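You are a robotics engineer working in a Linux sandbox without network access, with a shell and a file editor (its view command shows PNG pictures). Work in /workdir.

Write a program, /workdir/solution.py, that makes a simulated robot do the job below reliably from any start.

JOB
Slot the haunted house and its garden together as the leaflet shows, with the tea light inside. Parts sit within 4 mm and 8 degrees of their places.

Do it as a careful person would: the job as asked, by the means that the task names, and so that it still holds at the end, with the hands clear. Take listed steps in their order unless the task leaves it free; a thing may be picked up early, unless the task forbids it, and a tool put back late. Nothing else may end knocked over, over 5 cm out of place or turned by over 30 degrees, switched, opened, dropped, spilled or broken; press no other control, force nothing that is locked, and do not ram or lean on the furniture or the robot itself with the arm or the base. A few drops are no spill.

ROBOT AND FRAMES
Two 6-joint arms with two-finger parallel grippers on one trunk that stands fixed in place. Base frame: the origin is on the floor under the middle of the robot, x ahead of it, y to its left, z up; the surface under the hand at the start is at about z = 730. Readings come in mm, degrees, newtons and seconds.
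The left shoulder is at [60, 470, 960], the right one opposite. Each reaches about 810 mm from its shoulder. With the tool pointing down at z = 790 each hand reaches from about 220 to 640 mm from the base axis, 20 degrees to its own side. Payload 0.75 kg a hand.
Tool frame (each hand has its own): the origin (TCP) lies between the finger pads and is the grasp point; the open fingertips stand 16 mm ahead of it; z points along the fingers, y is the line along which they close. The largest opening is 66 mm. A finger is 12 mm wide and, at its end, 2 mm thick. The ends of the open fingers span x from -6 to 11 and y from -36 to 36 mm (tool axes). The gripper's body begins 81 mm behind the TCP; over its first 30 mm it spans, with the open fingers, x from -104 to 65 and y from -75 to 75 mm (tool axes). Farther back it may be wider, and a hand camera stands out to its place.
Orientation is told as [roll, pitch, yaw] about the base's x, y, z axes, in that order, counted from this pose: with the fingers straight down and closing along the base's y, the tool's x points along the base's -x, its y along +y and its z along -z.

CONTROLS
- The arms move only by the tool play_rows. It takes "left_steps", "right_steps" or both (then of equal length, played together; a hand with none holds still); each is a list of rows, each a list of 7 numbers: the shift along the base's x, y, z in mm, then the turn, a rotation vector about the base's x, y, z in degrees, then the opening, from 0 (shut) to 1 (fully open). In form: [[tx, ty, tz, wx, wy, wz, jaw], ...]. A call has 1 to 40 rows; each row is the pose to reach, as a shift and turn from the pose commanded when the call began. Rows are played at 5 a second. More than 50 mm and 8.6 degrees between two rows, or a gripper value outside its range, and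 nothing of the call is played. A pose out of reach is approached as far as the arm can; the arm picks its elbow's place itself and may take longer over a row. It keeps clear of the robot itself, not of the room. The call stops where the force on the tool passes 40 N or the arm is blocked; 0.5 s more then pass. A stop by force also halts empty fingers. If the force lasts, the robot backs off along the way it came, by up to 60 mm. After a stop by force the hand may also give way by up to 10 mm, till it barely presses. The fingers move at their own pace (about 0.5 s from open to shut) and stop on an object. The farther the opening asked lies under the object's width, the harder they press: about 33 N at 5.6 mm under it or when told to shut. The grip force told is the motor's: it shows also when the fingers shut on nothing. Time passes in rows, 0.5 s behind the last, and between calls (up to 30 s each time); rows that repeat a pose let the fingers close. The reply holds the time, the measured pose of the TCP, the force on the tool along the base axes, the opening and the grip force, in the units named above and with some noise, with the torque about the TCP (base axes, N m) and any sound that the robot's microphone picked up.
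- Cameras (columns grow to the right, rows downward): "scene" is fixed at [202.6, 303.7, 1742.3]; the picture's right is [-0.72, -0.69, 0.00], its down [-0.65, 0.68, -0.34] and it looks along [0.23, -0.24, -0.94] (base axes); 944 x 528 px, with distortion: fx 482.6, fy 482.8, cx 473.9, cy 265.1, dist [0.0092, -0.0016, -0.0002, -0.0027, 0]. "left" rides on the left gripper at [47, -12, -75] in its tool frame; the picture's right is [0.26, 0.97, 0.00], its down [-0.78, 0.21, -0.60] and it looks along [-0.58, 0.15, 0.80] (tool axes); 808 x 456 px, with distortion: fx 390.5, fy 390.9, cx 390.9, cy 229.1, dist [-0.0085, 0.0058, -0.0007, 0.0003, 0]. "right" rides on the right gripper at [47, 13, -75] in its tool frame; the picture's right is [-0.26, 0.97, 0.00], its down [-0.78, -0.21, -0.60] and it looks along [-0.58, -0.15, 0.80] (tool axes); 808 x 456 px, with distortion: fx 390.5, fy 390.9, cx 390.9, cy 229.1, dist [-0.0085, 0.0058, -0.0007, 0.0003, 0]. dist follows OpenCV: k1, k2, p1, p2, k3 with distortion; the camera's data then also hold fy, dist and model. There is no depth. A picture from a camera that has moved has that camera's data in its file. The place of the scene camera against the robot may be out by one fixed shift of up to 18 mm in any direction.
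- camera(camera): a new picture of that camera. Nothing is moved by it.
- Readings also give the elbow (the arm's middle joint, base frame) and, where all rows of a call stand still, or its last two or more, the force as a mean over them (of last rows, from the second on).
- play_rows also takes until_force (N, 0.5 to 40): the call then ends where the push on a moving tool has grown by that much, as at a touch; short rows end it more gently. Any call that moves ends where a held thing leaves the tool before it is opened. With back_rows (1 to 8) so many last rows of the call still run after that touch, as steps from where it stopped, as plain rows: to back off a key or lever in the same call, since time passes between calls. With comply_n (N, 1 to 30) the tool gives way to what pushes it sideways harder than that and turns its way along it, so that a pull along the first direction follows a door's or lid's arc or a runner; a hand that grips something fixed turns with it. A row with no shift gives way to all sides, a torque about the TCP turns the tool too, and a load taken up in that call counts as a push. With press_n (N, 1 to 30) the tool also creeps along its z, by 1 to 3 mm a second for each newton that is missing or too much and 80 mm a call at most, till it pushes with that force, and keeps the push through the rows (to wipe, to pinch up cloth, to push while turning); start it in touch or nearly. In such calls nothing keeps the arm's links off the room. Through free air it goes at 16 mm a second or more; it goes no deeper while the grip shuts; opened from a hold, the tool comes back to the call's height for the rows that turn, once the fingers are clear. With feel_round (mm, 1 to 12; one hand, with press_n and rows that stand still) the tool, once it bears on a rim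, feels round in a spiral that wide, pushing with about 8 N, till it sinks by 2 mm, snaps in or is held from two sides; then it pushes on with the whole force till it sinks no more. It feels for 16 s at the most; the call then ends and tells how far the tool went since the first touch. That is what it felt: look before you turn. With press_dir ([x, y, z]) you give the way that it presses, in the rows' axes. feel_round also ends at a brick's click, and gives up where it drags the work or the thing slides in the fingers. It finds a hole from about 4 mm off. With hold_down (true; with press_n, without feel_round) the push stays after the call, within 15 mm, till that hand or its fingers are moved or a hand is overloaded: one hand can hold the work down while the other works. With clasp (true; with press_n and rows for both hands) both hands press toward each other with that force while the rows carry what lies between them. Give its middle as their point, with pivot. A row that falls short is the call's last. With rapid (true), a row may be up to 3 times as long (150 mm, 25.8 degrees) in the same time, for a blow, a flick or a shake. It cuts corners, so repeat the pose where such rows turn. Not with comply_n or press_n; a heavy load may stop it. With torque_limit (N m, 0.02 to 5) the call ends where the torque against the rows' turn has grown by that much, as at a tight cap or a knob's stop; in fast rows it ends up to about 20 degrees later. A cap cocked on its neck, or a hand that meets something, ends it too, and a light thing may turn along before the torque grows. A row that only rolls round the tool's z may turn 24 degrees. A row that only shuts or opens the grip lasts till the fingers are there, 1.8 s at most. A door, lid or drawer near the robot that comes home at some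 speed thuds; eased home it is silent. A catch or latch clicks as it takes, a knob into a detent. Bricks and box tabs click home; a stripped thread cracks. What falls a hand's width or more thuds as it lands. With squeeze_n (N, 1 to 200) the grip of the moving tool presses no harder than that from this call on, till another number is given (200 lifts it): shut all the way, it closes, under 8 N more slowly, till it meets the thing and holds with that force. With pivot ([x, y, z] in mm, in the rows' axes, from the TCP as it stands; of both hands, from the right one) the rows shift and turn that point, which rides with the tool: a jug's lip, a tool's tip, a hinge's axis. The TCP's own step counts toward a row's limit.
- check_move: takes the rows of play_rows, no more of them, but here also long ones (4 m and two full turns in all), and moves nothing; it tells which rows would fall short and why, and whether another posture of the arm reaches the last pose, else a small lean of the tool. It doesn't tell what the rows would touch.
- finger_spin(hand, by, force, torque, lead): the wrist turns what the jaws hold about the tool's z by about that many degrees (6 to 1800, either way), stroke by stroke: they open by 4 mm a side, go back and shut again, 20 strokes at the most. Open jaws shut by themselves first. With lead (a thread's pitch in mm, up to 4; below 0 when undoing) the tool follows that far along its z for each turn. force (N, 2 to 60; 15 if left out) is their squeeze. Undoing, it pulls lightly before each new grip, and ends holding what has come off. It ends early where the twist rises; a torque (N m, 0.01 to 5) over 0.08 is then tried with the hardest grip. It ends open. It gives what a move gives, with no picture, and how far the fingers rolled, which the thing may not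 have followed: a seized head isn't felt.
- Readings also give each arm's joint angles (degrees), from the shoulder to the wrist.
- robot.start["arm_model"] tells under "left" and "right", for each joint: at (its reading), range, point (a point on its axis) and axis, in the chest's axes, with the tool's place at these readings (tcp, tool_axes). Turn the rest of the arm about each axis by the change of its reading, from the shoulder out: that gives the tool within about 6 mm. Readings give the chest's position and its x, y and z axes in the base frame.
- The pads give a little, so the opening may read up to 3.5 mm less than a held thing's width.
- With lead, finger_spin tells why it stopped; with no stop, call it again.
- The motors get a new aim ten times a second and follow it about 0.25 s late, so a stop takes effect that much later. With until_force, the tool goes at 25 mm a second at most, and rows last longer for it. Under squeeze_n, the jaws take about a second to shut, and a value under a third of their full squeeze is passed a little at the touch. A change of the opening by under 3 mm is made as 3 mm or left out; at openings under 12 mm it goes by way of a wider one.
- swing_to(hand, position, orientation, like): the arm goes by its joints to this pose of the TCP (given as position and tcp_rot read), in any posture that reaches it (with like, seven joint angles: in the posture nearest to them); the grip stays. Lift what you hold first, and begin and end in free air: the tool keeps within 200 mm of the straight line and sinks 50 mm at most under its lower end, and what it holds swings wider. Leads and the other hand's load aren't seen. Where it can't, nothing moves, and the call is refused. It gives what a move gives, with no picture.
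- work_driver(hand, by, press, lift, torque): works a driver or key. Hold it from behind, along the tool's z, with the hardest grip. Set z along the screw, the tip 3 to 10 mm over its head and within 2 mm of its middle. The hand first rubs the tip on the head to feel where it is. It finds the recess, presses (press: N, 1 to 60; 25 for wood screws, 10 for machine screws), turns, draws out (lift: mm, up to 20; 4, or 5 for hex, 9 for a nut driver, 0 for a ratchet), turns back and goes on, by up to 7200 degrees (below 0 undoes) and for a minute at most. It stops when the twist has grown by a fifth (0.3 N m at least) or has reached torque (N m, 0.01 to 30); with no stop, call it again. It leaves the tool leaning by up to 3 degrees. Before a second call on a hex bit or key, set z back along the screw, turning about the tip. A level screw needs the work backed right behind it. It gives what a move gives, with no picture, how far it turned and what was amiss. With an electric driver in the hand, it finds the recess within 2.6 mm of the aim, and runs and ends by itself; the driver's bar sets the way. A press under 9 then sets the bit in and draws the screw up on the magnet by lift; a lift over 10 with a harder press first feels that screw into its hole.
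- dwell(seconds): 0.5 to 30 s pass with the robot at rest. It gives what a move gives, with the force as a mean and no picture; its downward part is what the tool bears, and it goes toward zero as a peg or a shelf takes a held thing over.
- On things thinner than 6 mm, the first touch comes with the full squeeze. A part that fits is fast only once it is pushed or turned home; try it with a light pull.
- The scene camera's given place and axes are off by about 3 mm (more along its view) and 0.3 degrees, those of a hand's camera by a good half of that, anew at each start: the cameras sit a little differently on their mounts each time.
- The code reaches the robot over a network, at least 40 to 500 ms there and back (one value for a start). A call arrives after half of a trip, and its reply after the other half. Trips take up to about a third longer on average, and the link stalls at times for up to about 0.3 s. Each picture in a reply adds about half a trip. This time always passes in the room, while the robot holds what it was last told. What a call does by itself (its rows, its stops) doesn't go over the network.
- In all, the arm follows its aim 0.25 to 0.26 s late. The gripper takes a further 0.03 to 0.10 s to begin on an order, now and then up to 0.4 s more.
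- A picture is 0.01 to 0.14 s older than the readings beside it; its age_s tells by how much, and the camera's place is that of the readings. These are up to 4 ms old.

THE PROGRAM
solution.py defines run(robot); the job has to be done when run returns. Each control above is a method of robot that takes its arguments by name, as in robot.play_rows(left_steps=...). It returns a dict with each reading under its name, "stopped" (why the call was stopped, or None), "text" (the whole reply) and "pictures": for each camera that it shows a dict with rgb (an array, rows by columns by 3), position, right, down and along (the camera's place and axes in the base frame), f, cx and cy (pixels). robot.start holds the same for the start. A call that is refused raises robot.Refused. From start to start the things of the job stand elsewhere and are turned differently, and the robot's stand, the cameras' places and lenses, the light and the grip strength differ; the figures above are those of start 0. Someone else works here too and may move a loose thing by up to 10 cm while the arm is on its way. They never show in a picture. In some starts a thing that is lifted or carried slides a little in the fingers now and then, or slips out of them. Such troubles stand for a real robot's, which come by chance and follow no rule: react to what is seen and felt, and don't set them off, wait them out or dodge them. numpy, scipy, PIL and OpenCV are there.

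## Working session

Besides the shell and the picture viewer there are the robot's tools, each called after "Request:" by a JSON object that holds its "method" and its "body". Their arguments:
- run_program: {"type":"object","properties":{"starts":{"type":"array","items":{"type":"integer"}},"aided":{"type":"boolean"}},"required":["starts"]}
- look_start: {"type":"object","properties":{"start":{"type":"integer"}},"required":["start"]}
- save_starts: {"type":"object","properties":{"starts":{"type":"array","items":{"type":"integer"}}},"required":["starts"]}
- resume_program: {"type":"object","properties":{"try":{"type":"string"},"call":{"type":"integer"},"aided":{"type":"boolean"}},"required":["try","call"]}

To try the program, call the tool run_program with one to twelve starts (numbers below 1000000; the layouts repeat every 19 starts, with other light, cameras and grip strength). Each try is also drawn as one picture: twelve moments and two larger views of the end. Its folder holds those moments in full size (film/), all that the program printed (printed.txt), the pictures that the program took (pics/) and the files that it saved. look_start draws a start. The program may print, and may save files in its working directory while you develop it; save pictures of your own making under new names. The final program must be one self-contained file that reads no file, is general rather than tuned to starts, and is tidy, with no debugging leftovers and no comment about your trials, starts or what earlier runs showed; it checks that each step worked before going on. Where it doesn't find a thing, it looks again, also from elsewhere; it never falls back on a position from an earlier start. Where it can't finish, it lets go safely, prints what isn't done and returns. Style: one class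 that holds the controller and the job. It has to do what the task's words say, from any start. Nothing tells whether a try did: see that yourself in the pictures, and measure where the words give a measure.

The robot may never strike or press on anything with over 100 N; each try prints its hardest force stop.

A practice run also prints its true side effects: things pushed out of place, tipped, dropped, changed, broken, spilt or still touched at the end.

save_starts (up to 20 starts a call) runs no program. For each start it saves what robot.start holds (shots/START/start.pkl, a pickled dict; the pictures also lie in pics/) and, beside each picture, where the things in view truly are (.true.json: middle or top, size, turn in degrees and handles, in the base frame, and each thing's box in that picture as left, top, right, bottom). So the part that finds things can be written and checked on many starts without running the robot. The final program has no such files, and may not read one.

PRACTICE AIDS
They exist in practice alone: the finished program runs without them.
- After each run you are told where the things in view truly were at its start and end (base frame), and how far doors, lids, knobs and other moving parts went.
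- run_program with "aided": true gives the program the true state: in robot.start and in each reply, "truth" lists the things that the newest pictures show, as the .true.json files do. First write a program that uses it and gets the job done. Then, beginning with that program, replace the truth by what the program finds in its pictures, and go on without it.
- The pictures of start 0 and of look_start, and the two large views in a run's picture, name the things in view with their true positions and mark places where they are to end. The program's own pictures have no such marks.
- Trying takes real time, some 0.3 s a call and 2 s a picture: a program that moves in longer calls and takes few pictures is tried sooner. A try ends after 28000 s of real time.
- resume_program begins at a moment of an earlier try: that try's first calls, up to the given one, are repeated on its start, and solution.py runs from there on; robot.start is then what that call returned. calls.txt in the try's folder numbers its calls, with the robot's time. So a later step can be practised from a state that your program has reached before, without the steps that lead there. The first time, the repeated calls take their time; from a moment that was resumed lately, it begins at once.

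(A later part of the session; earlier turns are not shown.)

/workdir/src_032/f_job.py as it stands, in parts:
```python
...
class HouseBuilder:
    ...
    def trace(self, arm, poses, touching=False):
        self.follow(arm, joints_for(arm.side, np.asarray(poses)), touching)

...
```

View /workdir/pics/g.png

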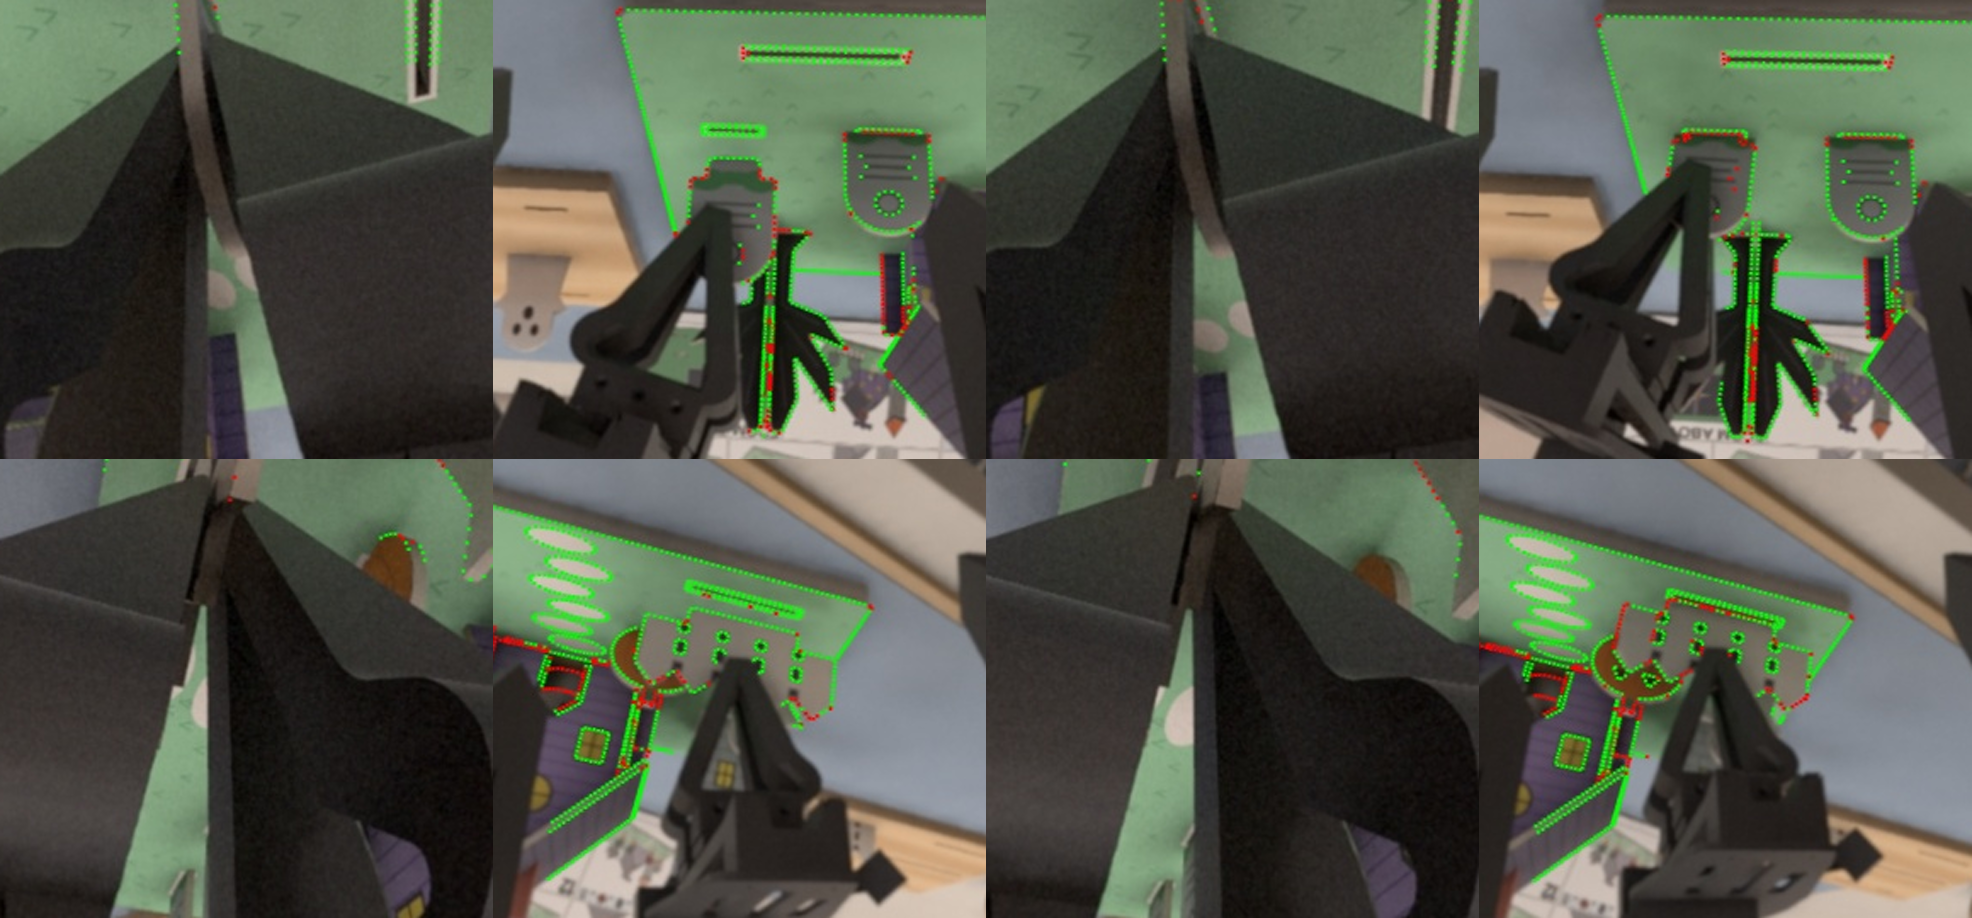

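```bash
cd /workdir; cat > /tmp/g.py <<'E'
import re,glob,numpy as np,sys
np.set_printoptions(linewidth=220,suppress=True,precision=1)
for f in sorted(glob.glob(f'/workdir/runs/{sys.argv[1]}_*/trace.txt')):
    R={'left':[],'right':[]};cur=None
    for l in open(f,errors='ignore'):
        m=re.search(r'> seat (\w+) (.*)',l)
        if m: cur=[];R[m[1]].append((m[2].strip(),cur))
        m=re.search(r' grip (left|right) \[(.*)\]',l)
        if m and cur is not None: cur.append(np.array(m[2].split(),float))
    for s,v in R.items():
        v=[(n,c) for n,c in v if c and n not in('tea light','roof','tower','cap')]
        print(f.split('/')[-2][4:],s[0],'y0',' '.join('%.1f'%c[0][1] for n,c in v),'| yN',' '.join('%.1f'%c[-1][1] for n,c in v),'| rx %.1f+-%.1f rz %.1f+-%.1f'%(np.mean([c[-1][3] for n,c in v]),np.std([c[-1][3] for n,c in v]),np.mean([c[-1][5] for n,c in v]),np.std([c[-1][5] for n,c in v])),'| dz',' '.join('%.1f'%(c[-1][2]-c[0][2]) for n,c in v))
E
python3 /tmp/g.py 032; sed -n 89,152p src/d_vision.py
```

```text
start100 l y0 1.0 1.0 1.1 1.0 1.0 1.1 | yN 1.0 1.1 1.0 1.0 1.0 1.1 | rx 0.1+-0.3 rz 0.1+-0.1 | dz 2.2 0.2 -0.4 -0.0 -0.1 -0.0
start100 r y0 0.4 0.2 0.4 0.4 0.4 0.4 0.3 0.3 | yN 0.4 0.2 0.4 0.2 0.5 0.5 0.3 0.4 | rx -0.0+-0.4 rz 0.4+-0.4 | dz -0.1 -0.2 -0.1 -0.5 0.2 -0.2 0.2 -0.1
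start101 l y0 -0.6 -0.6 -0.6 | yN -0.6 -0.7 -0.5 | rx -0.5+-0.3 rz 0.3+-0.1 | dz 0.0 0.1 8.1
start101 r y0 -0.7 -0.2 -0.2 -0.2 -0.2 -0.3 -0.2 -0.2 -0.1 -0.3 | yN -0.6 -0.1 -0.2 -0.2 -0.1 -0.3 -0.2 -0.2 -0.1 -0.4 | rx -0.1+-0.3 rz -0.1+-0.2 | dz 4.4 -0.2 -0.2 -0.2 -0.6 0.3 -0.1 0.2 0.3 -0.1
start102 l y0 0.2 0.2 0.2 0.3 0.5 0.5 0.3 | yN 0.2 0.2 0.3 0.3 0.2 0.3 0.3 | rx -0.0+-0.3 rz -0.0+-0.3 | dz 0.1 -0.1 0.1 0.1 -0.9 -0.0 0.1
start102 r y0 0.9 0.8 1.1 1.0 1.0 1.0 | yN 1.1 0.8 1.0 1.5 1.0 0.9 | rx -0.3+-0.5 rz -0.2+-0.2 | dz -0.1 -0.4 -0.4 -0.9 0.1 0.5
start103 l y0 0.4 0.5 0.7 0.7 0.6 0.6 0.5 0.5 0.5 | yN 0.4 0.6 0.7 0.5 0.5 0.6 0.6 0.5 0.5 | rx 0.2+-0.2 rz 0.1+-0.2 | dz 2.2 0.3 0.0 -0.5 -0.7 -0.2 -0.1 -0.1 0.1
start103 r y0 0.1 0.1 0.2 0.2 0.3 0.1 | yN 0.1 0.1 0.2 0.2 0.0 0.0 | rx -0.1+-0.6 rz -0.1+-0.2 | dz -0.0 -0.1 -0.5 -0.2 0.4 0.1
start104 l y0 0.4 0.5 0.6 0.6 0.6 -0.9 0.4 | yN 0.4 0.4 0.5 0.6 0.6 0.5 0.5 | rx -0.0+-0.4 rz 0.1+-0.1 | dz 0.0 0.0 -0.2 -0.4 -0.2 0.4 -0.5
start104 r y0 0.6 0.5 0.9 0.7 0.3 0.5 0.6 0.6 | yN 0.6 0.4 0.8 0.6 0.2 0.5 0.7 0.6 | rx -0.4+-0.3 rz -0.1+-0.3 | dz 0.1 0.2 -0.5 0.2 -0.4 -0.3 -0.3 0.1
start105 l y0 -0.3 -0.3 -0.3 | yN -0.4 -0.3 -0.3 | rx -0.4+-0.4 rz -0.0+-0.2 | dz 0.1 0.0 0.1
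start105 r y0  | yN  | rx nan+-nan rz nan+-nan | dz 
start106 l y0 -1.1 -1.0 | yN -1.1 -1.0 | rx -0.0+-0.5 rz -0.3+-0.1 | dz -0.1 -0.4
start106 r y0 0.5 0.3 0.5 0.2 0.5 0.5 0.1 0.4 0.3 0.4 0.4 0.3 | yN 0.5 0.4 0.5 0.3 0.5 0.6 0.3 0.4 0.3 0.4 0.5 0.3 | rx 0.3+-0.5 rz 0.0+-0.3 | dz -0.2 -0.3 0.0 -0.1 0.1 -0.1 0.2 -0.1 0.3 -0.0 -0.2 -0.2
start107 l y0 0.4 0.6 0.6 0.7 0.6 0.5 0.3 0.5 | yN 0.4 0.5 0.7 0.6 0.3 0.5 0.5 0.5 | rx -0.0+-0.2 rz 0.1+-0.2 | dz 0.1 0.0 -0.2 0.0 0.1 0.1 0.4 0.0
start107 r y0 -0.6 -0.5 -0.6 -0.5 -0.6 -0.2 -0.1 | yN -0.6 -0.4 -0.6 -0.5 -0.5 -0.1 -0.0 | rx 0.1+-0.5 rz -0.3+-0.2 | dz 0.0 -0.2 -0.1 0.2 -3.6 -5.4 1.4
start96 l y0 0.4 0.4 0.4 0.6 0.5 0.3 0.4 0.5 | yN 0.4 0.5 0.4 0.4 0.6 0.4 0.5 0.4 | rx -0.2+-0.4 rz 0.0+-0.2 | dz -0.1 0.2 -0.2 -0.6 0.1 -0.0 -0.1 -0.2
start96 r y0 -0.4 -0.3 0.1 -0.6 -0.3 -0.4 | yN -0.4 -0.3 -0.2 -0.2 -0.4 -0.4 | rx 0.0+-0.3 rz -0.1+-0.2 | dz -0.0 -0.0 -0.7 -1.5 -0.4 -0.6
start97 l y0 0.9 0.8 -2.1 -0.7 | yN 0.9 0.8 -1.8 -0.7 | rx -0.3+-0.3 rz 0.1+-0.1 | dz 0.1 0.4 -0.9 0.1
start97 r y0 -0.8 -0.7 -0.8 -0.7 -0.5 -1.0 -0.8 -0.8 -0.7 -0.8 | yN -0.7 -0.7 -0.8 -0.7 -0.7 -0.8 -0.7 -0.8 -0.8 -0.8 | rx 0.1+-0.4 rz -0.0+-0.2 | dz -0.1 -0.2 -0.5 -0.1 -0.8 -0.0 -0.1 0.9 0.1 -0.1
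start98 l y0 0.7 0.8 0.8 1.0 0.8 0.8 0.8 0.7 | yN 0.7 0.7 0.8 0.9 1.0 0.8 0.7 0.7 | rx -0.3+-0.5 rz -0.0+-0.3 | dz -0.5 0.0 -0.0 -0.5 0.0 -0.1 -0.3 -0.3
start98 r y0 -1.1 -1.0 -0.7 -1.0 -1.0 | yN -1.1 -1.0 -1.1 -1.0 -0.9 | rx -0.1+-0.3 rz -0.2+-0.4 | dz -0.6 -0.0 -0.8 -0.0 -0.1
start99 l y0 0.6 0.8 0.8 -0.1 0.7 | yN 0.6 0.8 0.8 -0.1 0.7 | rx -0.3+-0.5 rz 0.2+-0.2 | dz -0.2 -0.2 -0.5 -0.2 0.0
start99 r y0 0.9 -0.3 -0.1 -0.2 -0.2 -0.3 -0.2 -0.1 | yN 1.0 -0.3 -0.1 -0.2 -0.2 -0.1 -0.1 -0.2 | rx 0.0+-0.3 rz -0.1+-0.1 | dz -0.3 -0.2 -0.1 -0.6 0.1 -0.2 -0.0 0.1
def hidden_by_robot(view, points):
    seen, hidden = carry(inverse(world(view)), points), np.zeros(len(points), bool)
    for planes in view.screens:
        hidden |= behind_block(0 * Z, seen, planes, 0.5)
    return hidden


def expected_edges(view, thing, things, stride=1):
    """The edge points of a thing that a view should show, with the tones on both sides."""
    model, pose, camera, focal = thing.shape, world(thing), world(view), view.lens[0, 0]
    own, ahead, normals, breadths, colours = (values[::stride] for values in (
        model.points, model.along, model.normals, model.breadths, model.colours))
    points, to_eye = carry(pose, own), carry(inverse(pose), camera[:3, 3]) - own
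    distance = length(to_eye)
    facing = np.einsum("nsk,nk->ns", normals, to_eye) / distance[:, None]
    wide = (facing > 0.06) & (facing * breadths * focal / distance[:, None] > 2.2)
    tones = np.where(wide[..., None], lit(colours, normals @ pose[2, :3]), np.nan)
    spots = pixels(view, points)
    along = pixels(view, carry(pose, own + ahead)) - spots
    stretch = length(along)
    keep = np.flatnonzero(
        ~np.isnan(tones).all((1, 2)) & (likeness(tones[:, 0], tones[:, 1]) < 0.7)
        & (stretch * distance / focal > 0.25) & in_frame(view, spots))
    keep = keep[~hidden_by_robot(view, points[keep])]
    keep = keep[~hidden_by_things(camera[:3, 3], points[keep], things, thing)]
    return Record(view=view, thing=thing, points=own[keep], spots=spots[keep],
                  across=along[keep, ::-1] * (-1, 1) / stretch[keep, None],
                  tones=tones[keep].astype(np.float32), weight=np.minimum(1, stretch[keep]))


def sample(image, spots):
    spots = spots.astype(np.float32)
    return cv2.remap(image, spots[..., 0], spots[..., 1], cv2.INTER_LINEAR,
                     borderMode=cv2.BORDER_REPLICATE)


def contrast(tones, before, after):
    """How much better the tones on the two sides of an edge fit than they would if swapped."""
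    left, right = tones[..., 0, :], tones[..., 1, :]
    known = np.maximum(1, (~np.isnan(tones[..., 0])).sum(-1))
    return (likeness(before, left) - likeness(after, left)
            + likeness(after, right) - likeness(before, right)) / known


def match_edges(edges, reach):
    """Seeks each edge point across its edge, up to so many pixels off."""
    offsets = np.arange(-reach - 1.5, reach + 1.6, 0.5)
    rgb = sample(edges.view.rgb, edges.spots[:, None] + edges.across[:, None] * offsets[:, None])
    tones, offsets = tone(rgb), offsets[3:-3]
    slope = length(rgb[:, 4:-2] - rgb[:, 2:-4])
    peak = np.zeros(slope.shape, bool)
    peak[:, 1:-1] = (slope[:, 1:-1] >= slope[:, :-2]) & (slope[:, 1:-1] > slope[:, 2:])
    sides, own = (tones[:, :-6], tones[:, 6:]), np.nanmean(edges.tones, axis=1, keepdims=True)
    faint = (slope > 6) & (np.minimum(*(likeness(own, side) for side in sides)) > 0.6)
    score = peak * (slope > 3) * np.maximum(contrast(edges.tones[:, None], *sides),
                                            faint * (0.12 + slope / 600))
    best = np.clip((score * (1 - 0.3 * (offsets / reach) ** 2)).argmax(1), 1, len(offsets) - 2)
    rows = np.arange(len(best))
    before, top, after = (slope[rows, best + k] for k in (-1, 0, 1))
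    fine = np.clip(0.25 * (before - after) / (before - 2 * top + after - 1e-6), -0.5, 0.5)
    edges.found = edges.spots + edges.across * (offsets[best] + fine)[:, None]
    edges.matched = score[rows, best] > 0.12

numpy/_core/fromnumeric.py:3860: RuntimeWarning: Mean of empty slice.
  return _methods._mean(a, axis=axis, dtype=dtype,
numpy/_core/_methods.py:144: RuntimeWarning: invalid value encountered in scalar divide
  ret = ret.dtype.type(ret / rcount)
numpy/_core/_methods.py:222: RuntimeWarning: Degrees of freedom <= 0 for slice
  ret = _var(a, axis=axis, dtype=dtype, out=out, ddof=ddof,
numpy/_core/_methods.py:180: RuntimeWarning: invalid value encountered in divide
  arrmean = um.true_divide(arrmean, div, out=arrmean,
numpy/_core/_methods.py:214: RuntimeWarning: invalid value encountered in scalar divide
  ret = ret.dtype.type(ret / rcount)
```

```bash
cd /workdir; sed -n 1,200p src/c_shapes.py; sed -n '/^def edge_scores/,/^def edge_equations/p' src/d_vision.py
```

```text
# -------------------------------------------------------------------- shapes

ANY = (np.nan,) * 3
GREEN, EARTH, STONE = (120, 161, 114), (150, 112, 78), (200, 185, 164)
RIM, SLOT, WOOD, GRAIN = (215, 205, 180), (50, 42, 34), (186, 145, 104), (145, 110, 80)
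PURPLE, YELLOW, INK, WHITE = (135, 96, 140), (217, 162, 55), (54, 45, 42), (215, 197, 178)
GREY, ASH, ORANGE, VIOLET = (130, 120, 116), (135, 125, 120), (200, 90, 40), (90, 55, 90)
BLACK, BROWN, SLATE, BRICK = (52, 43, 38), (112, 71, 42), (60, 52, 60), (138, 70, 57)
BOARD = (175, 155, 135)
CARD, TAB, SLAB = 3.0, 9.0, 12.0


def sides_of(corners):
    return zip(corners, np.roll(corners, -1, axis=0))


def normal_of(corners):
    return unit(np.cross(corners, np.roll(corners, -1, axis=0)).sum(0))


def rectangle(u, v, half_u, half_v):
    return [(u + a * half_u, v + b * half_v) for a, b in ((-1, -1), (1, -1), (1, 1), (-1, 1))]


def arc(u, v, radius_u, radius_v, first, last, count):
    angles = np.radians(np.linspace(first, last, count))
    return list(zip(u + radius_u * np.cos(angles), v + radius_v * np.sin(angles)))


def oval(u, v, radius_u, radius_v, count=20):
    swell = 1 + (np.pi / count) ** 2 / 3
    return arc(u, v, radius_u * swell, radius_v * swell, 0, 360 - 360 / count, count)


def flipped(outline):
    return [(-u, v) for u, v in outline[::-1]]


def mirrored(half):
    """A whole outline from its right half, which runs upward."""
    return half + [point for point in flipped(half) if abs(point[0]) > 1e-6]


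def level(outline, z):
    return np.array([(u, v, z) for u, v in outline])


def prism(outline, low, high, colour, rim_colour):
    """Faces as (corners, colour); corners run anticlockwise as seen from outside."""
    walls = [(np.array([(*a, low), (*b, low), (*b, high), (*a, high)]), rim_colour)
             for a, b in sides_of(outline)]
    return [(level(outline, high), colour), (level(outline[::-1], low), colour)] + walls


def spaced(a, b, pitch):
    count = max(1, round(length(b - a) / pitch))
    return a + np.outer((np.arange(count) + 0.5) / count, b - a)


def face_points(corners, pitch):
    """Points along the rim of a face and over its inside."""
    normal, along = normal_of(corners), unit(corners[1] - corners[0])
    plane = from_axes(along, np.cross(normal, along), normal, corners[0])
    flat = carry(inverse(plane), corners)[:, :2].astype(np.float32)
    grid = itertools.product(*(np.arange(a, b, pitch) for a, b in zip(flat.min(0), flat.max(0))))
    inside = [(u, v, 0) for u, v in grid if cv2.pointPolygonTest(flat, (u, v), True) > pitch / 2]
    rim = [spaced(a, b, pitch) for a, b in sides_of(corners)]
    return np.vstack([corners, *rim, carry(plane, np.reshape(inside, (-1, 3)))])


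def thinned(points, pitch):
    return points[np.unique(np.round(points / pitch), axis=0, return_index=True)[1]]


def hull_planes(corners):
    return np.unique(ConvexHull(corners).equations.round(5), axis=0)


def extent(points):
    middle = (points.min(0) + points.max(0)) / 2
    return dict(middle=middle, radius=length(points - middle).max())


def bunched(cloud, padding):
    """Points in compact bunches of equal size, so that far ones can be passed over."""
    depth = max(0, int(np.log2(len(cloud) / 20)))
    size = -(-len(cloud) // 2 ** depth)
    bunches = np.resize(np.c_[cloud, padding + 0 * cloud[:, 0]], (1, size * 2 ** depth, 4))
    for _ in range(depth):
        longest = np.ptp(bunches[..., :3], axis=1).argmax(1)
        order = bunches[np.arange(len(bunches)), :, longest].argsort(1)
        bunches = np.take_along_axis(bunches, order[..., None], 1).reshape(2 * len(bunches), -1, 4)
    points, paddings = bunches[..., :3], bunches[..., 3]
    centres = points.mean(1)
    return dict(cloud=cloud, bunches=points, paddings=paddings, centres=centres,
                reaches=(length(points - centres[:, None]) + paddings).max(1))


def shape(faces, prints=(), blocks=(), sheet=None):
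    """The model of a thing: its edges with the colours on both sides, and its bulk.

    A print is (corners, colour, colour around it). Blocks are the convex pieces
    that hide what lies behind them; a card has a sheet in their stead.
    """
    def beside(a, b, corners, colour):
        normal = normal_of(corners)
        return np.r_[normal, colour, np.abs((corners - a) @ np.cross(normal, unit(b - a))).max()]

    lines = [(a, b, beside(a, b, corners, colour), beside(a, b, corners, ground))
             for corners, colour, ground in prints for a, b in sides_of(corners)]
    rims = {tuple(np.r_[a, b].round(2)): beside(a, b, corners, colour)
            for corners, colour in faces for a, b in sides_of(corners)}
    for ends, left in rims.items():
        back = ends[3:] + ends[:3]
        if back not in rims or ends < back:
            right = rims.get(back, np.r_[left[:3], ANY, 99])
            lines.append((np.array(ends[:3]), np.array(ends[3:]), left, right))
    rows = np.array([np.r_[point, unit(b - a), left, right]
                     for a, b, left, right in lines for point in spaced(a, b, 2.5)])
    both = rows[:, 6:].reshape(-1, 2, 7)
    cloud = thinned(np.vstack([face_points(corners, 8.0) for corners, _ in faces]), 3.0)
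    return Record(points=rows[:, :3], along=rows[:, 3:6], normals=both[..., :3],
                  colours=both[..., 3:6], breadths=both[..., 6], sheet=sheet,
                  blocks=[hull_planes(block) for block in blocks],
                  **extent(rows[:, :3]), **bunched(cloud, 1.5))


def corners_of(faces):
    return np.vstack([corners for corners, _ in faces])


def on_sheet(sheet, u, v):
    """How far points of a card's plane lie inside its outline; below zero outside."""
    place = np.nan_to_num([v, u]) * 2 + 250
    within = np.clip(place, 0, 499)
    return sheet[tuple(within.astype(int))] - np.abs(place - within).max(0) / 2


def card(half, colour, prints=(), holes=()):
    """A card printed alike on both faces: x across, y through, z up from its seat."""
    outline, upright = mirrored(half), turn(X, 90)
    filled = np.zeros((500, 500), np.uint8)
    for value, polygon in [(1, outline)] + [(0, hole) for hole in holes]:
        cv2.fillPoly(filled, [np.round(np.array(polygon) * 2 + 249.5).astype(int)], value)
    inside, outside = (cv2.distanceTransform(m, cv2.DIST_L2, 5) for m in (filled, 1 - filled))
    faces = [(carry(upright, corners), paint)
             for corners, paint in prism(outline, -CARD / 2, CARD / 2, colour, BOARD)]
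    marks = [(carry(turn(Z, back) @ upright, level(polygon, CARD / 2)), paint, ground)
             for polygon, paint, ground in prints for back in (0, 180)]
    return Record(**vars(shape(faces, marks, sheet=(inside - outside) / 2)), colour=colour)


def pair(polygon, colour, ground):
    return [(polygon, colour, ground), (flipped(polygon), colour, ground)]


def tab(half_width, middle=0.0):
    right = [(half_width - 1.5, -TAB), (half_width, 1.5 - TAB), (half_width, 0)]
    return [(middle + u, v) for u, v in (flipped(right) + right if middle else right)]


def gable_wall(opening, frame_around, windows):
    half = tab(9, 24) + [(54, 0), (54, 46), (45.8, 46), (43.8, 44), (43.8, 30), (40.2, 30),
                         (40.2, 70), (0, 115)]
    prints = [(oval(0, 82, 9.6, 9.6), YELLOW, ANY), (opening, ANY, INK),
              (frame_around, INK, PURPLE)]
    return card(half, PURPLE, prints + windows, [opening])


def slit(depth):
    return [(0, depth), (1.8, depth), (1.8, 2), (3.8, 0)]


def cards():
    picket = [(8.6, 24), (0, 33)]
    gaps = [mark for u in (8.6, 25.8) for v, half in ((2.4, 2.3), (12.35, 3.35))
            for mark in pair(rectangle(u, v, 2.2, half), INK, WHITE)]
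    boughs = [(19.5, 0), (10.5, 10.3), (9.7, 38), (26, 44.5), (38, 61), (20, 54), (30.5, 72),
              (31.5, 91), (13, 66), (14.7, 86), (8, 102)]
    grin = [(0, 6.4), (7.2, 7.4), (13.2, 14.3), (7, 11.9), (5, 13.8), (2.7, 11.3)]
    return {
        "door wall": gable_wall(mirrored([(10, 0), (10, 26), (0, 36)]),
                                mirrored([(12.4, 0), (12.4, 27), (0, 39.3)]),
                                pair(rectangle(24, 50, 7, 9), YELLOW, ANY)),
        "window wall": gable_wall(rectangle(0, 34, 13, 13), rectangle(0, 34, 15.5, 15.5), []),
        "side wall": card([(30.2, 0), (32.2, 2), (32.2, 30), (35.8, 30), (35.8, 2), (37.8, 0),
                           (47, 0), (47, 63)], PURPLE,
                          pair(rectangle(14, 36, 7.2, 10.3), YELLOW, ANY)),
        "bat": card(tab(5.5) + [(8.5, 0), (6, 9), (14, 13), (21, 10), (28.7, 14.8), (24, 29),
                                (7, 21), (5, 32), (0, 27)], VIOLET),
        "black tree": card(tab(14) + boughs + [(u, 102 - v) for u, v in slit(54)[::-1]], BLACK),
        "brown tree": card(slit(48) + boughs, BROWN),
        "gravestone": card(tab(10) + [(16, 0)] + arc(0, 27, 16, 16, 0, 90, 7), GREY,
                           [(oval(0, 31, 5, 5, 12), INK, GREY)]
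                           + [(rectangle(0, v, half, 0.7), INK, GREY)
                              for v, half in ((11, 10), (15.5, 8), (20, 10))]),
        "pumpkin": card(tab(7) + arc(0, 15, 23, 18.4, -54, 82, 11) + [(2.5, 41)], ORANGE,
                        pair([(2.7, 19), (12, 19), (7.5, 25.8)], INK, ORANGE)
                        + [(mirrored(grin), INK, ORANGE)]),
        "ghost": card(tab(12.5) + [(19, 0), (15, 25), (22, 34.3), (14, 35.3)]
def edge_scores(view, spots, across, tones, gap):
    """How well edges fit at each of several sets of spots."""
    before, after = (sample(view.tones, spots + side * gap * across) for side in (-1, 1))
    shown = in_frame(view, spots) & ~np.isnan(before[..., 0] + after[..., 0])
    return (contrast(tones, before, after) * shown).mean(-1)


def best_offset(view, edge_sets, reach):
    """The shift in the picture at which the expected edges fit best."""
    spots, across, tones = (np.concatenate([getattr(edges, key) for edges in edge_sets])
                            for key in ("spots", "across", "tones"))
    best, pitch, some = np.zeros(2), max(1.0, reach / 12), evenly(len(spots), 200)
    for span, step in ((reach, pitch), (pitch, 1.0))[:1 + (pitch > 1)]:
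        offsets = best + grid(*[np.arange(-span, span + 0.1, step)] * 2)
        scores = edge_scores(view, spots[some] + offsets[:, None], across[some], tones[some],
                             1 + step / 2)
        best = offsets[scores.argmax()]
    return best


def edge_equations(edges, nodes):
```

```bash
cd /workdir; grep -n -i "moss" src_0*/c_shapes.py; sed -n 200,234p src/c_shapes.py; ls runs/032_start107/pics | wc -l; ls runs/032_start107/pics | sed -n '300,306p'; grep -a -n "camera" runs/032_start107/calls.txt | sed -n '146,152p' | cut -c1-150
```

```text
src_031/c_shapes.py:9:BOARD, MOSS = (175, 155, 135), (48, 100, 46)
src_031/c_shapes.py:181:    moss = [(0, -2.8), (10, -3.5), (10, 0), (16, 0), (16, 4), (13, 5.7), (10, 6), (7, 5.3), (4, 3),
src_031/c_shapes.py:196:                           [(mirrored(moss), MOSS, ANY), (oval(0, 31, 5, 5, 12), INK, GREY)]
        "ghost": card(tab(12.5) + [(19, 0), (15, 25), (22, 34.3), (14, 35.3)]
                      + arc(0, 44, 14, 14, 0, 90, 7), WHITE,
                      pair(oval(5, 46.2, 2.35, 3.45, 10), INK, WHITE)
                      + [(oval(0, 36.3, 2.9, 4, 10), INK, WHITE)]),
        "fence": card(tab(25) + [(43, 0)] + [(u + step, v) for step in (34.4, 17.2, 0)
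                                             for u, v in picket], WHITE, gaps),
    }


def slab(half_u, half_v, colour, rim_colour, prints=()):
    faces = prism(rectangle(0, 0, half_u, half_v), -SLAB, 0, colour, rim_colour)
    return shape(faces, prints, [corners_of(faces)])


def garden():
    """The base: x along it, y from its fences to its house, z up from its top."""
    slots = [(u, v, 9.5) for u in (-39, 9) for v in (4, 72)] + [
        (98, 52, 14.5), (-118, -38, 13), (-62, -38, 7.5), (56, -38, 10.5), (116, -38, 10.5),
        (-95, -82, 25.5), (84, -82, 25.5)]
    prints = [(rectangle(-15, 38, 42, 34), EARTH, GREEN), (oval(-15, 38, 18.8, 18.8), ANY, EARTH),
              (rectangle(-116, 50, 20.25, 20.25), RIM, GREEN),
              (rectangle(-116, 50, 18.5, 18.5), (80, 68, 55), RIM)]
    for u, v, half in slots:
        prints += [(rectangle(u, v, half, 1.8), SLOT, RIM),
                   (rectangle(u, v, half + 1.7, 3.55), RIM, GREEN)]
    prints += [(oval(-19 + 8 * (k % 2), -10 - 16 * k, 15, 6.5), STONE, GREEN) for k in range(6)]
    return slab(150, 100, GREEN, ANY, [(level(p, 0), a, b) for p, a, b in prints])


def tea_light():
    body = prism(oval(0, 0, 18, 18, 24), 0, 16.5, WHITE, ANY)
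    flame = prism(oval(0, 0, 3.5, 3.5, 6), 16.5, 35, ANY, ANY)
    return shape(body + flame, blocks=[corners_of(body), corners_of(flame)])


508
526_right.png
531_right.json
531_right.png
532_left.json
532_left.png
537_right.json
537_right.png
469:469 1154.4 s camera
473:473 1165.6 s camera
477:477 1179.7 s camera
478:478 1179.9 s camera
483:483 1193.9 s camera
484:484 1194.1 s camera
488:488 1207.2 s camera
```

```bash
cd /workdir; sed -n 179,184p src_031/c_shapes.py; python3 - <<'E'
import cv2,numpy as np,glob,re
# crops of both gravestones from several end pictures
ims=[]
for f in ['runs/032_start107/pics/478_left.png','runs/032_start107/pics/484_left.png']:
    im=cv2.imread(f); ims.append(cv2.resize(im[90:230,340:540],None,fx=4.5,fy=4.5,interpolation=cv2.INTER_CUBIC))
cv2.imwrite('pics/g.png',np.hstack(ims))
E
```

```text
              (31.5, 91), (13, 66), (14.7, 86), (8, 102)]
    grin = [(0, 6.4), (7.2, 7.4), (13.2, 14.3), (7, 11.9), (5, 13.8), (2.7, 11.3)]
    moss = [(0, -2.8), (10, -3.5), (10, 0), (16, 0), (16, 4), (13, 5.7), (10, 6), (7, 5.3), (4, 3),
            (0, 2.9)]
    return {
        "door wall": gable_wall(mirrored([(10, 0), (10, 26), (0, 36)]),[ WARN:0@0.013] global loadsave.cpp:275 findDecoder imread_('runs/032_start107/pics/478_left.png'): can't open/read file: check file path/integrity
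Traceback (most recent call last):
  File "<stdin>", line 5, in <module>
TypeError: 'NoneType' object is not subscriptable
```

View /workdir/pics/g.png

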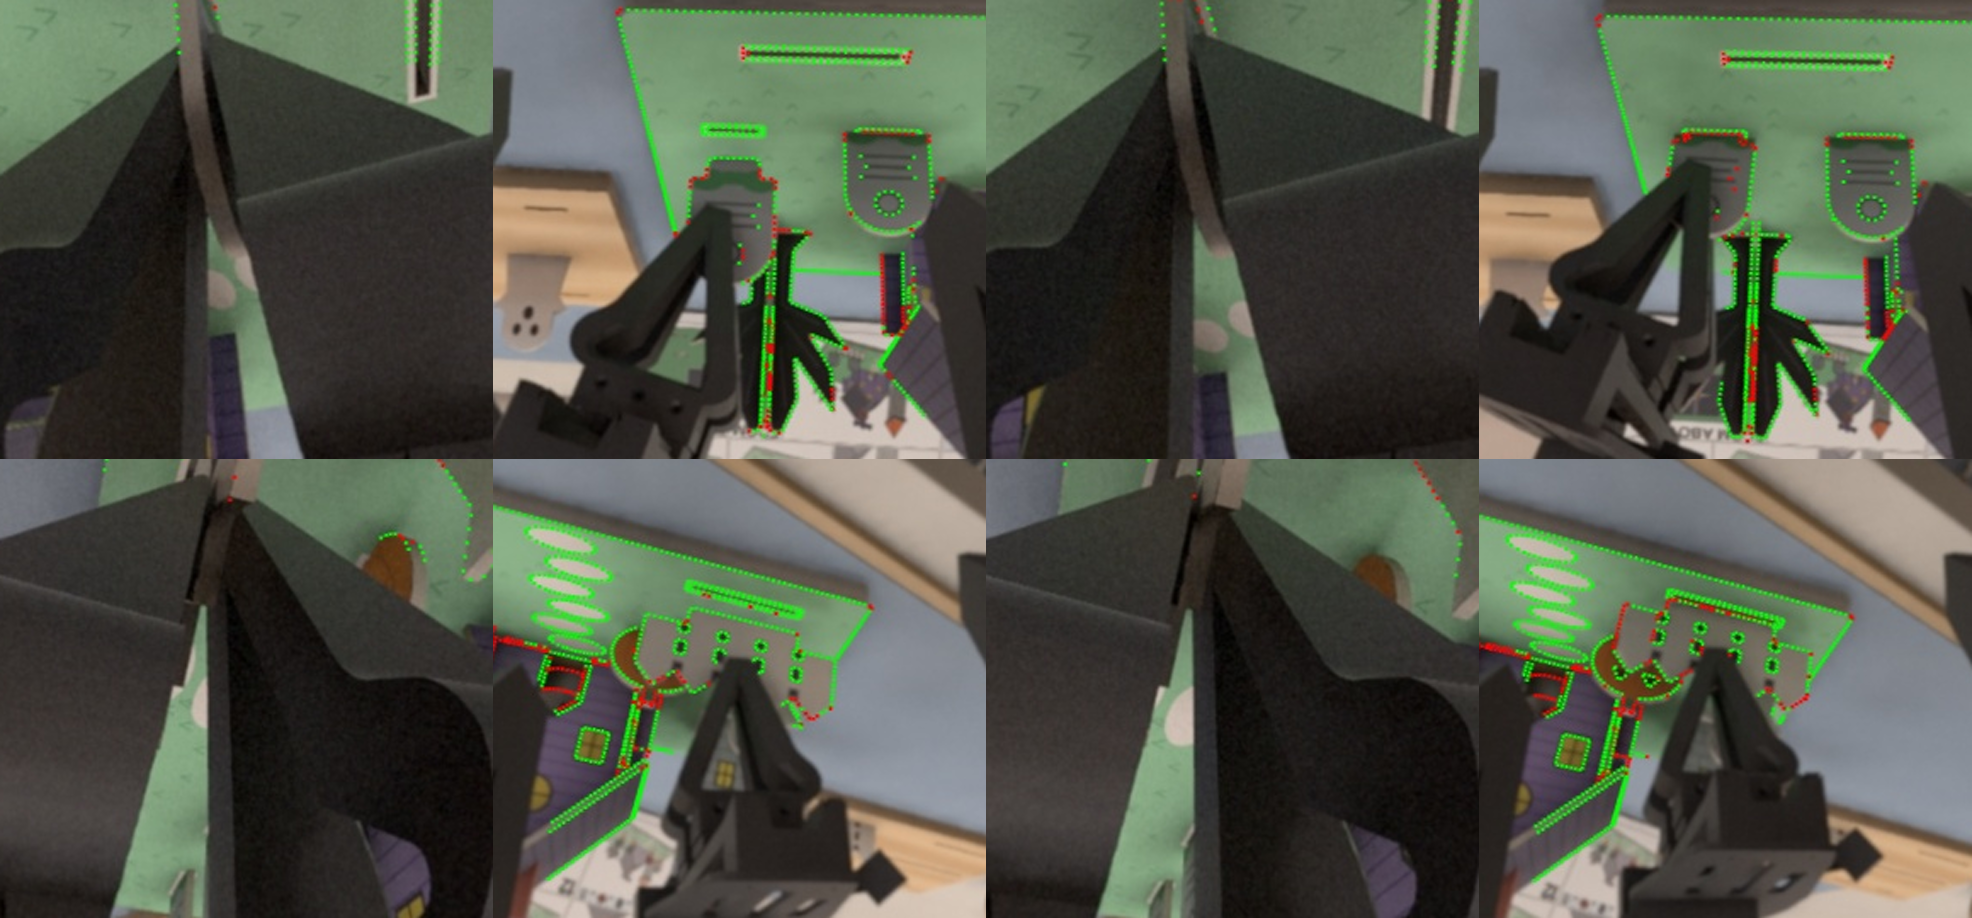

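```bash
cd /workdir; python3 - <<'E'
import cv2,numpy as np,glob,re
ims=[]
for s in (96,97,98,99,100,102,103,107):
    L=open(f'runs/032_start{s}/trace.txt',errors='ignore').read().split('\n')
    got=[]
    for i,l in enumerate(L):
        if '> seat' in l and 'gravestone' in l:
            side='left' if 'seat right' in l else 'right'
            for m in L[i:]:
                k=re.search(r'c(\d+) +M\d+ ok \[\d+, \d+\]',m)
                if k: got.append((int(k[1]),side));break
    for c,side in got[:2]:
        fs=[f for d in (0,-1,1,-2) for f in glob.glob(f'runs/032_start{s}/pics/{c+d:03d}_{side}.png')]
        im=cv2.imread(fs[0]); im=cv2.resize(im[90:250,310:470],None,fx=2.4,fy=2.4,interpolation=cv2.INTER_CUBIC);cv2.putText(im,str(s),(5,25),0,.8,(0,255,255),2);ims.append(im)
ims=ims[:15]
cv2.imwrite('pics/g.png',np.vstack([np.hstack(ims[k:k+5]) for k in (0,5,10)]))
E
```

```text
Traceback (most recent call last):
  File "<stdin>", line 14, in <module>
IndexError: list index out of range
```

View /workdir/pics/g.png

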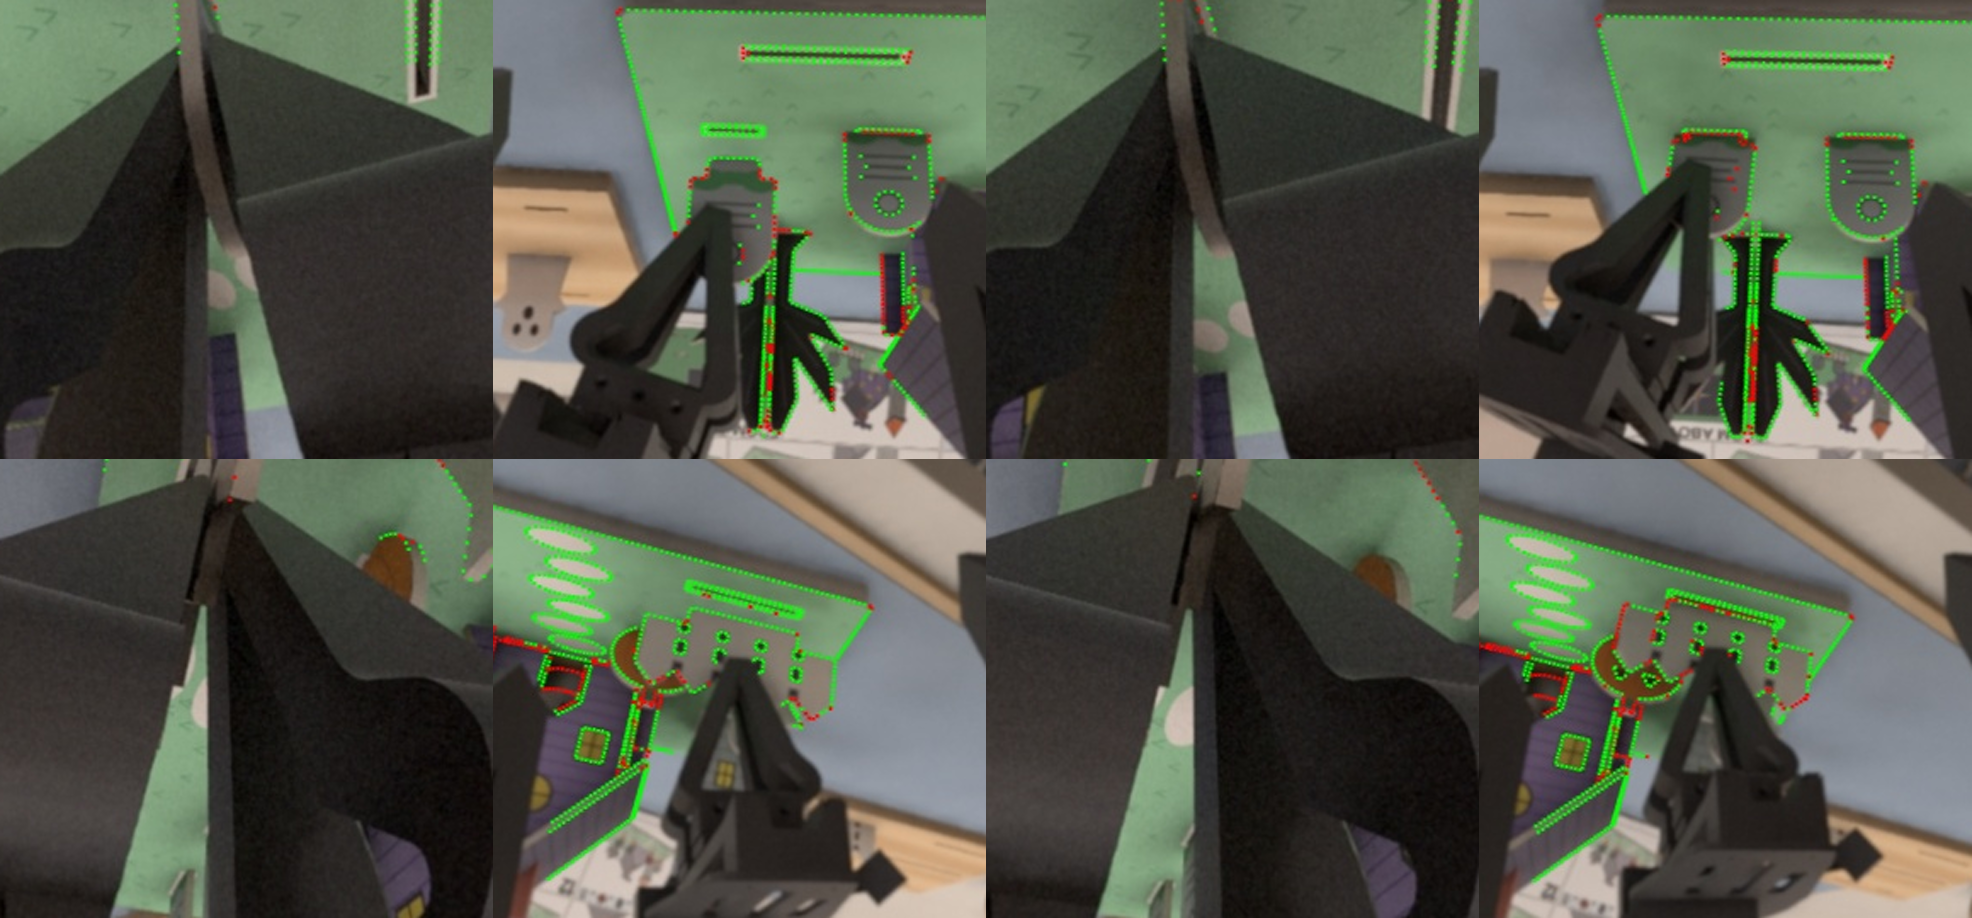

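```bash
cd /workdir; rm pics/g.png; python3 - <<'E'
import cv2,numpy as np,glob,re
ims=[]
for s in (96,97,98,99,100,102,103,107):
    L=open(f'runs/032_start{s}/trace.txt',errors='ignore').read().split('\n')
    got=[]
    for i,l in enumerate(L):
        if '> seat' in l and 'gravestone' in l:
            for m in L[i:]:
                k=re.search(r'M(\d+) ok \[\d+, \d+\]',m)
                if k: got.append(int(k[1]));break
    for n in got[:2]:
        im=cv2.imread(f'runs/032_start{s}/ov/{n:03d}.jpg')[:,808:]; im=cv2.resize(im[90:250,310:470],None,fx=2.0,fy=2.0,interpolation=cv2.INTER_CUBIC);cv2.putText(im,str(s),(5,25),0,.8,(0,255,255),2);ims.append(im)
ims=ims[:15]
cv2.imwrite('pics/g.png',np.vstack([np.hstack(ims[k:k+5]) for k in (0,5,10)]))
print('ok')
E
```

```text
ok
```

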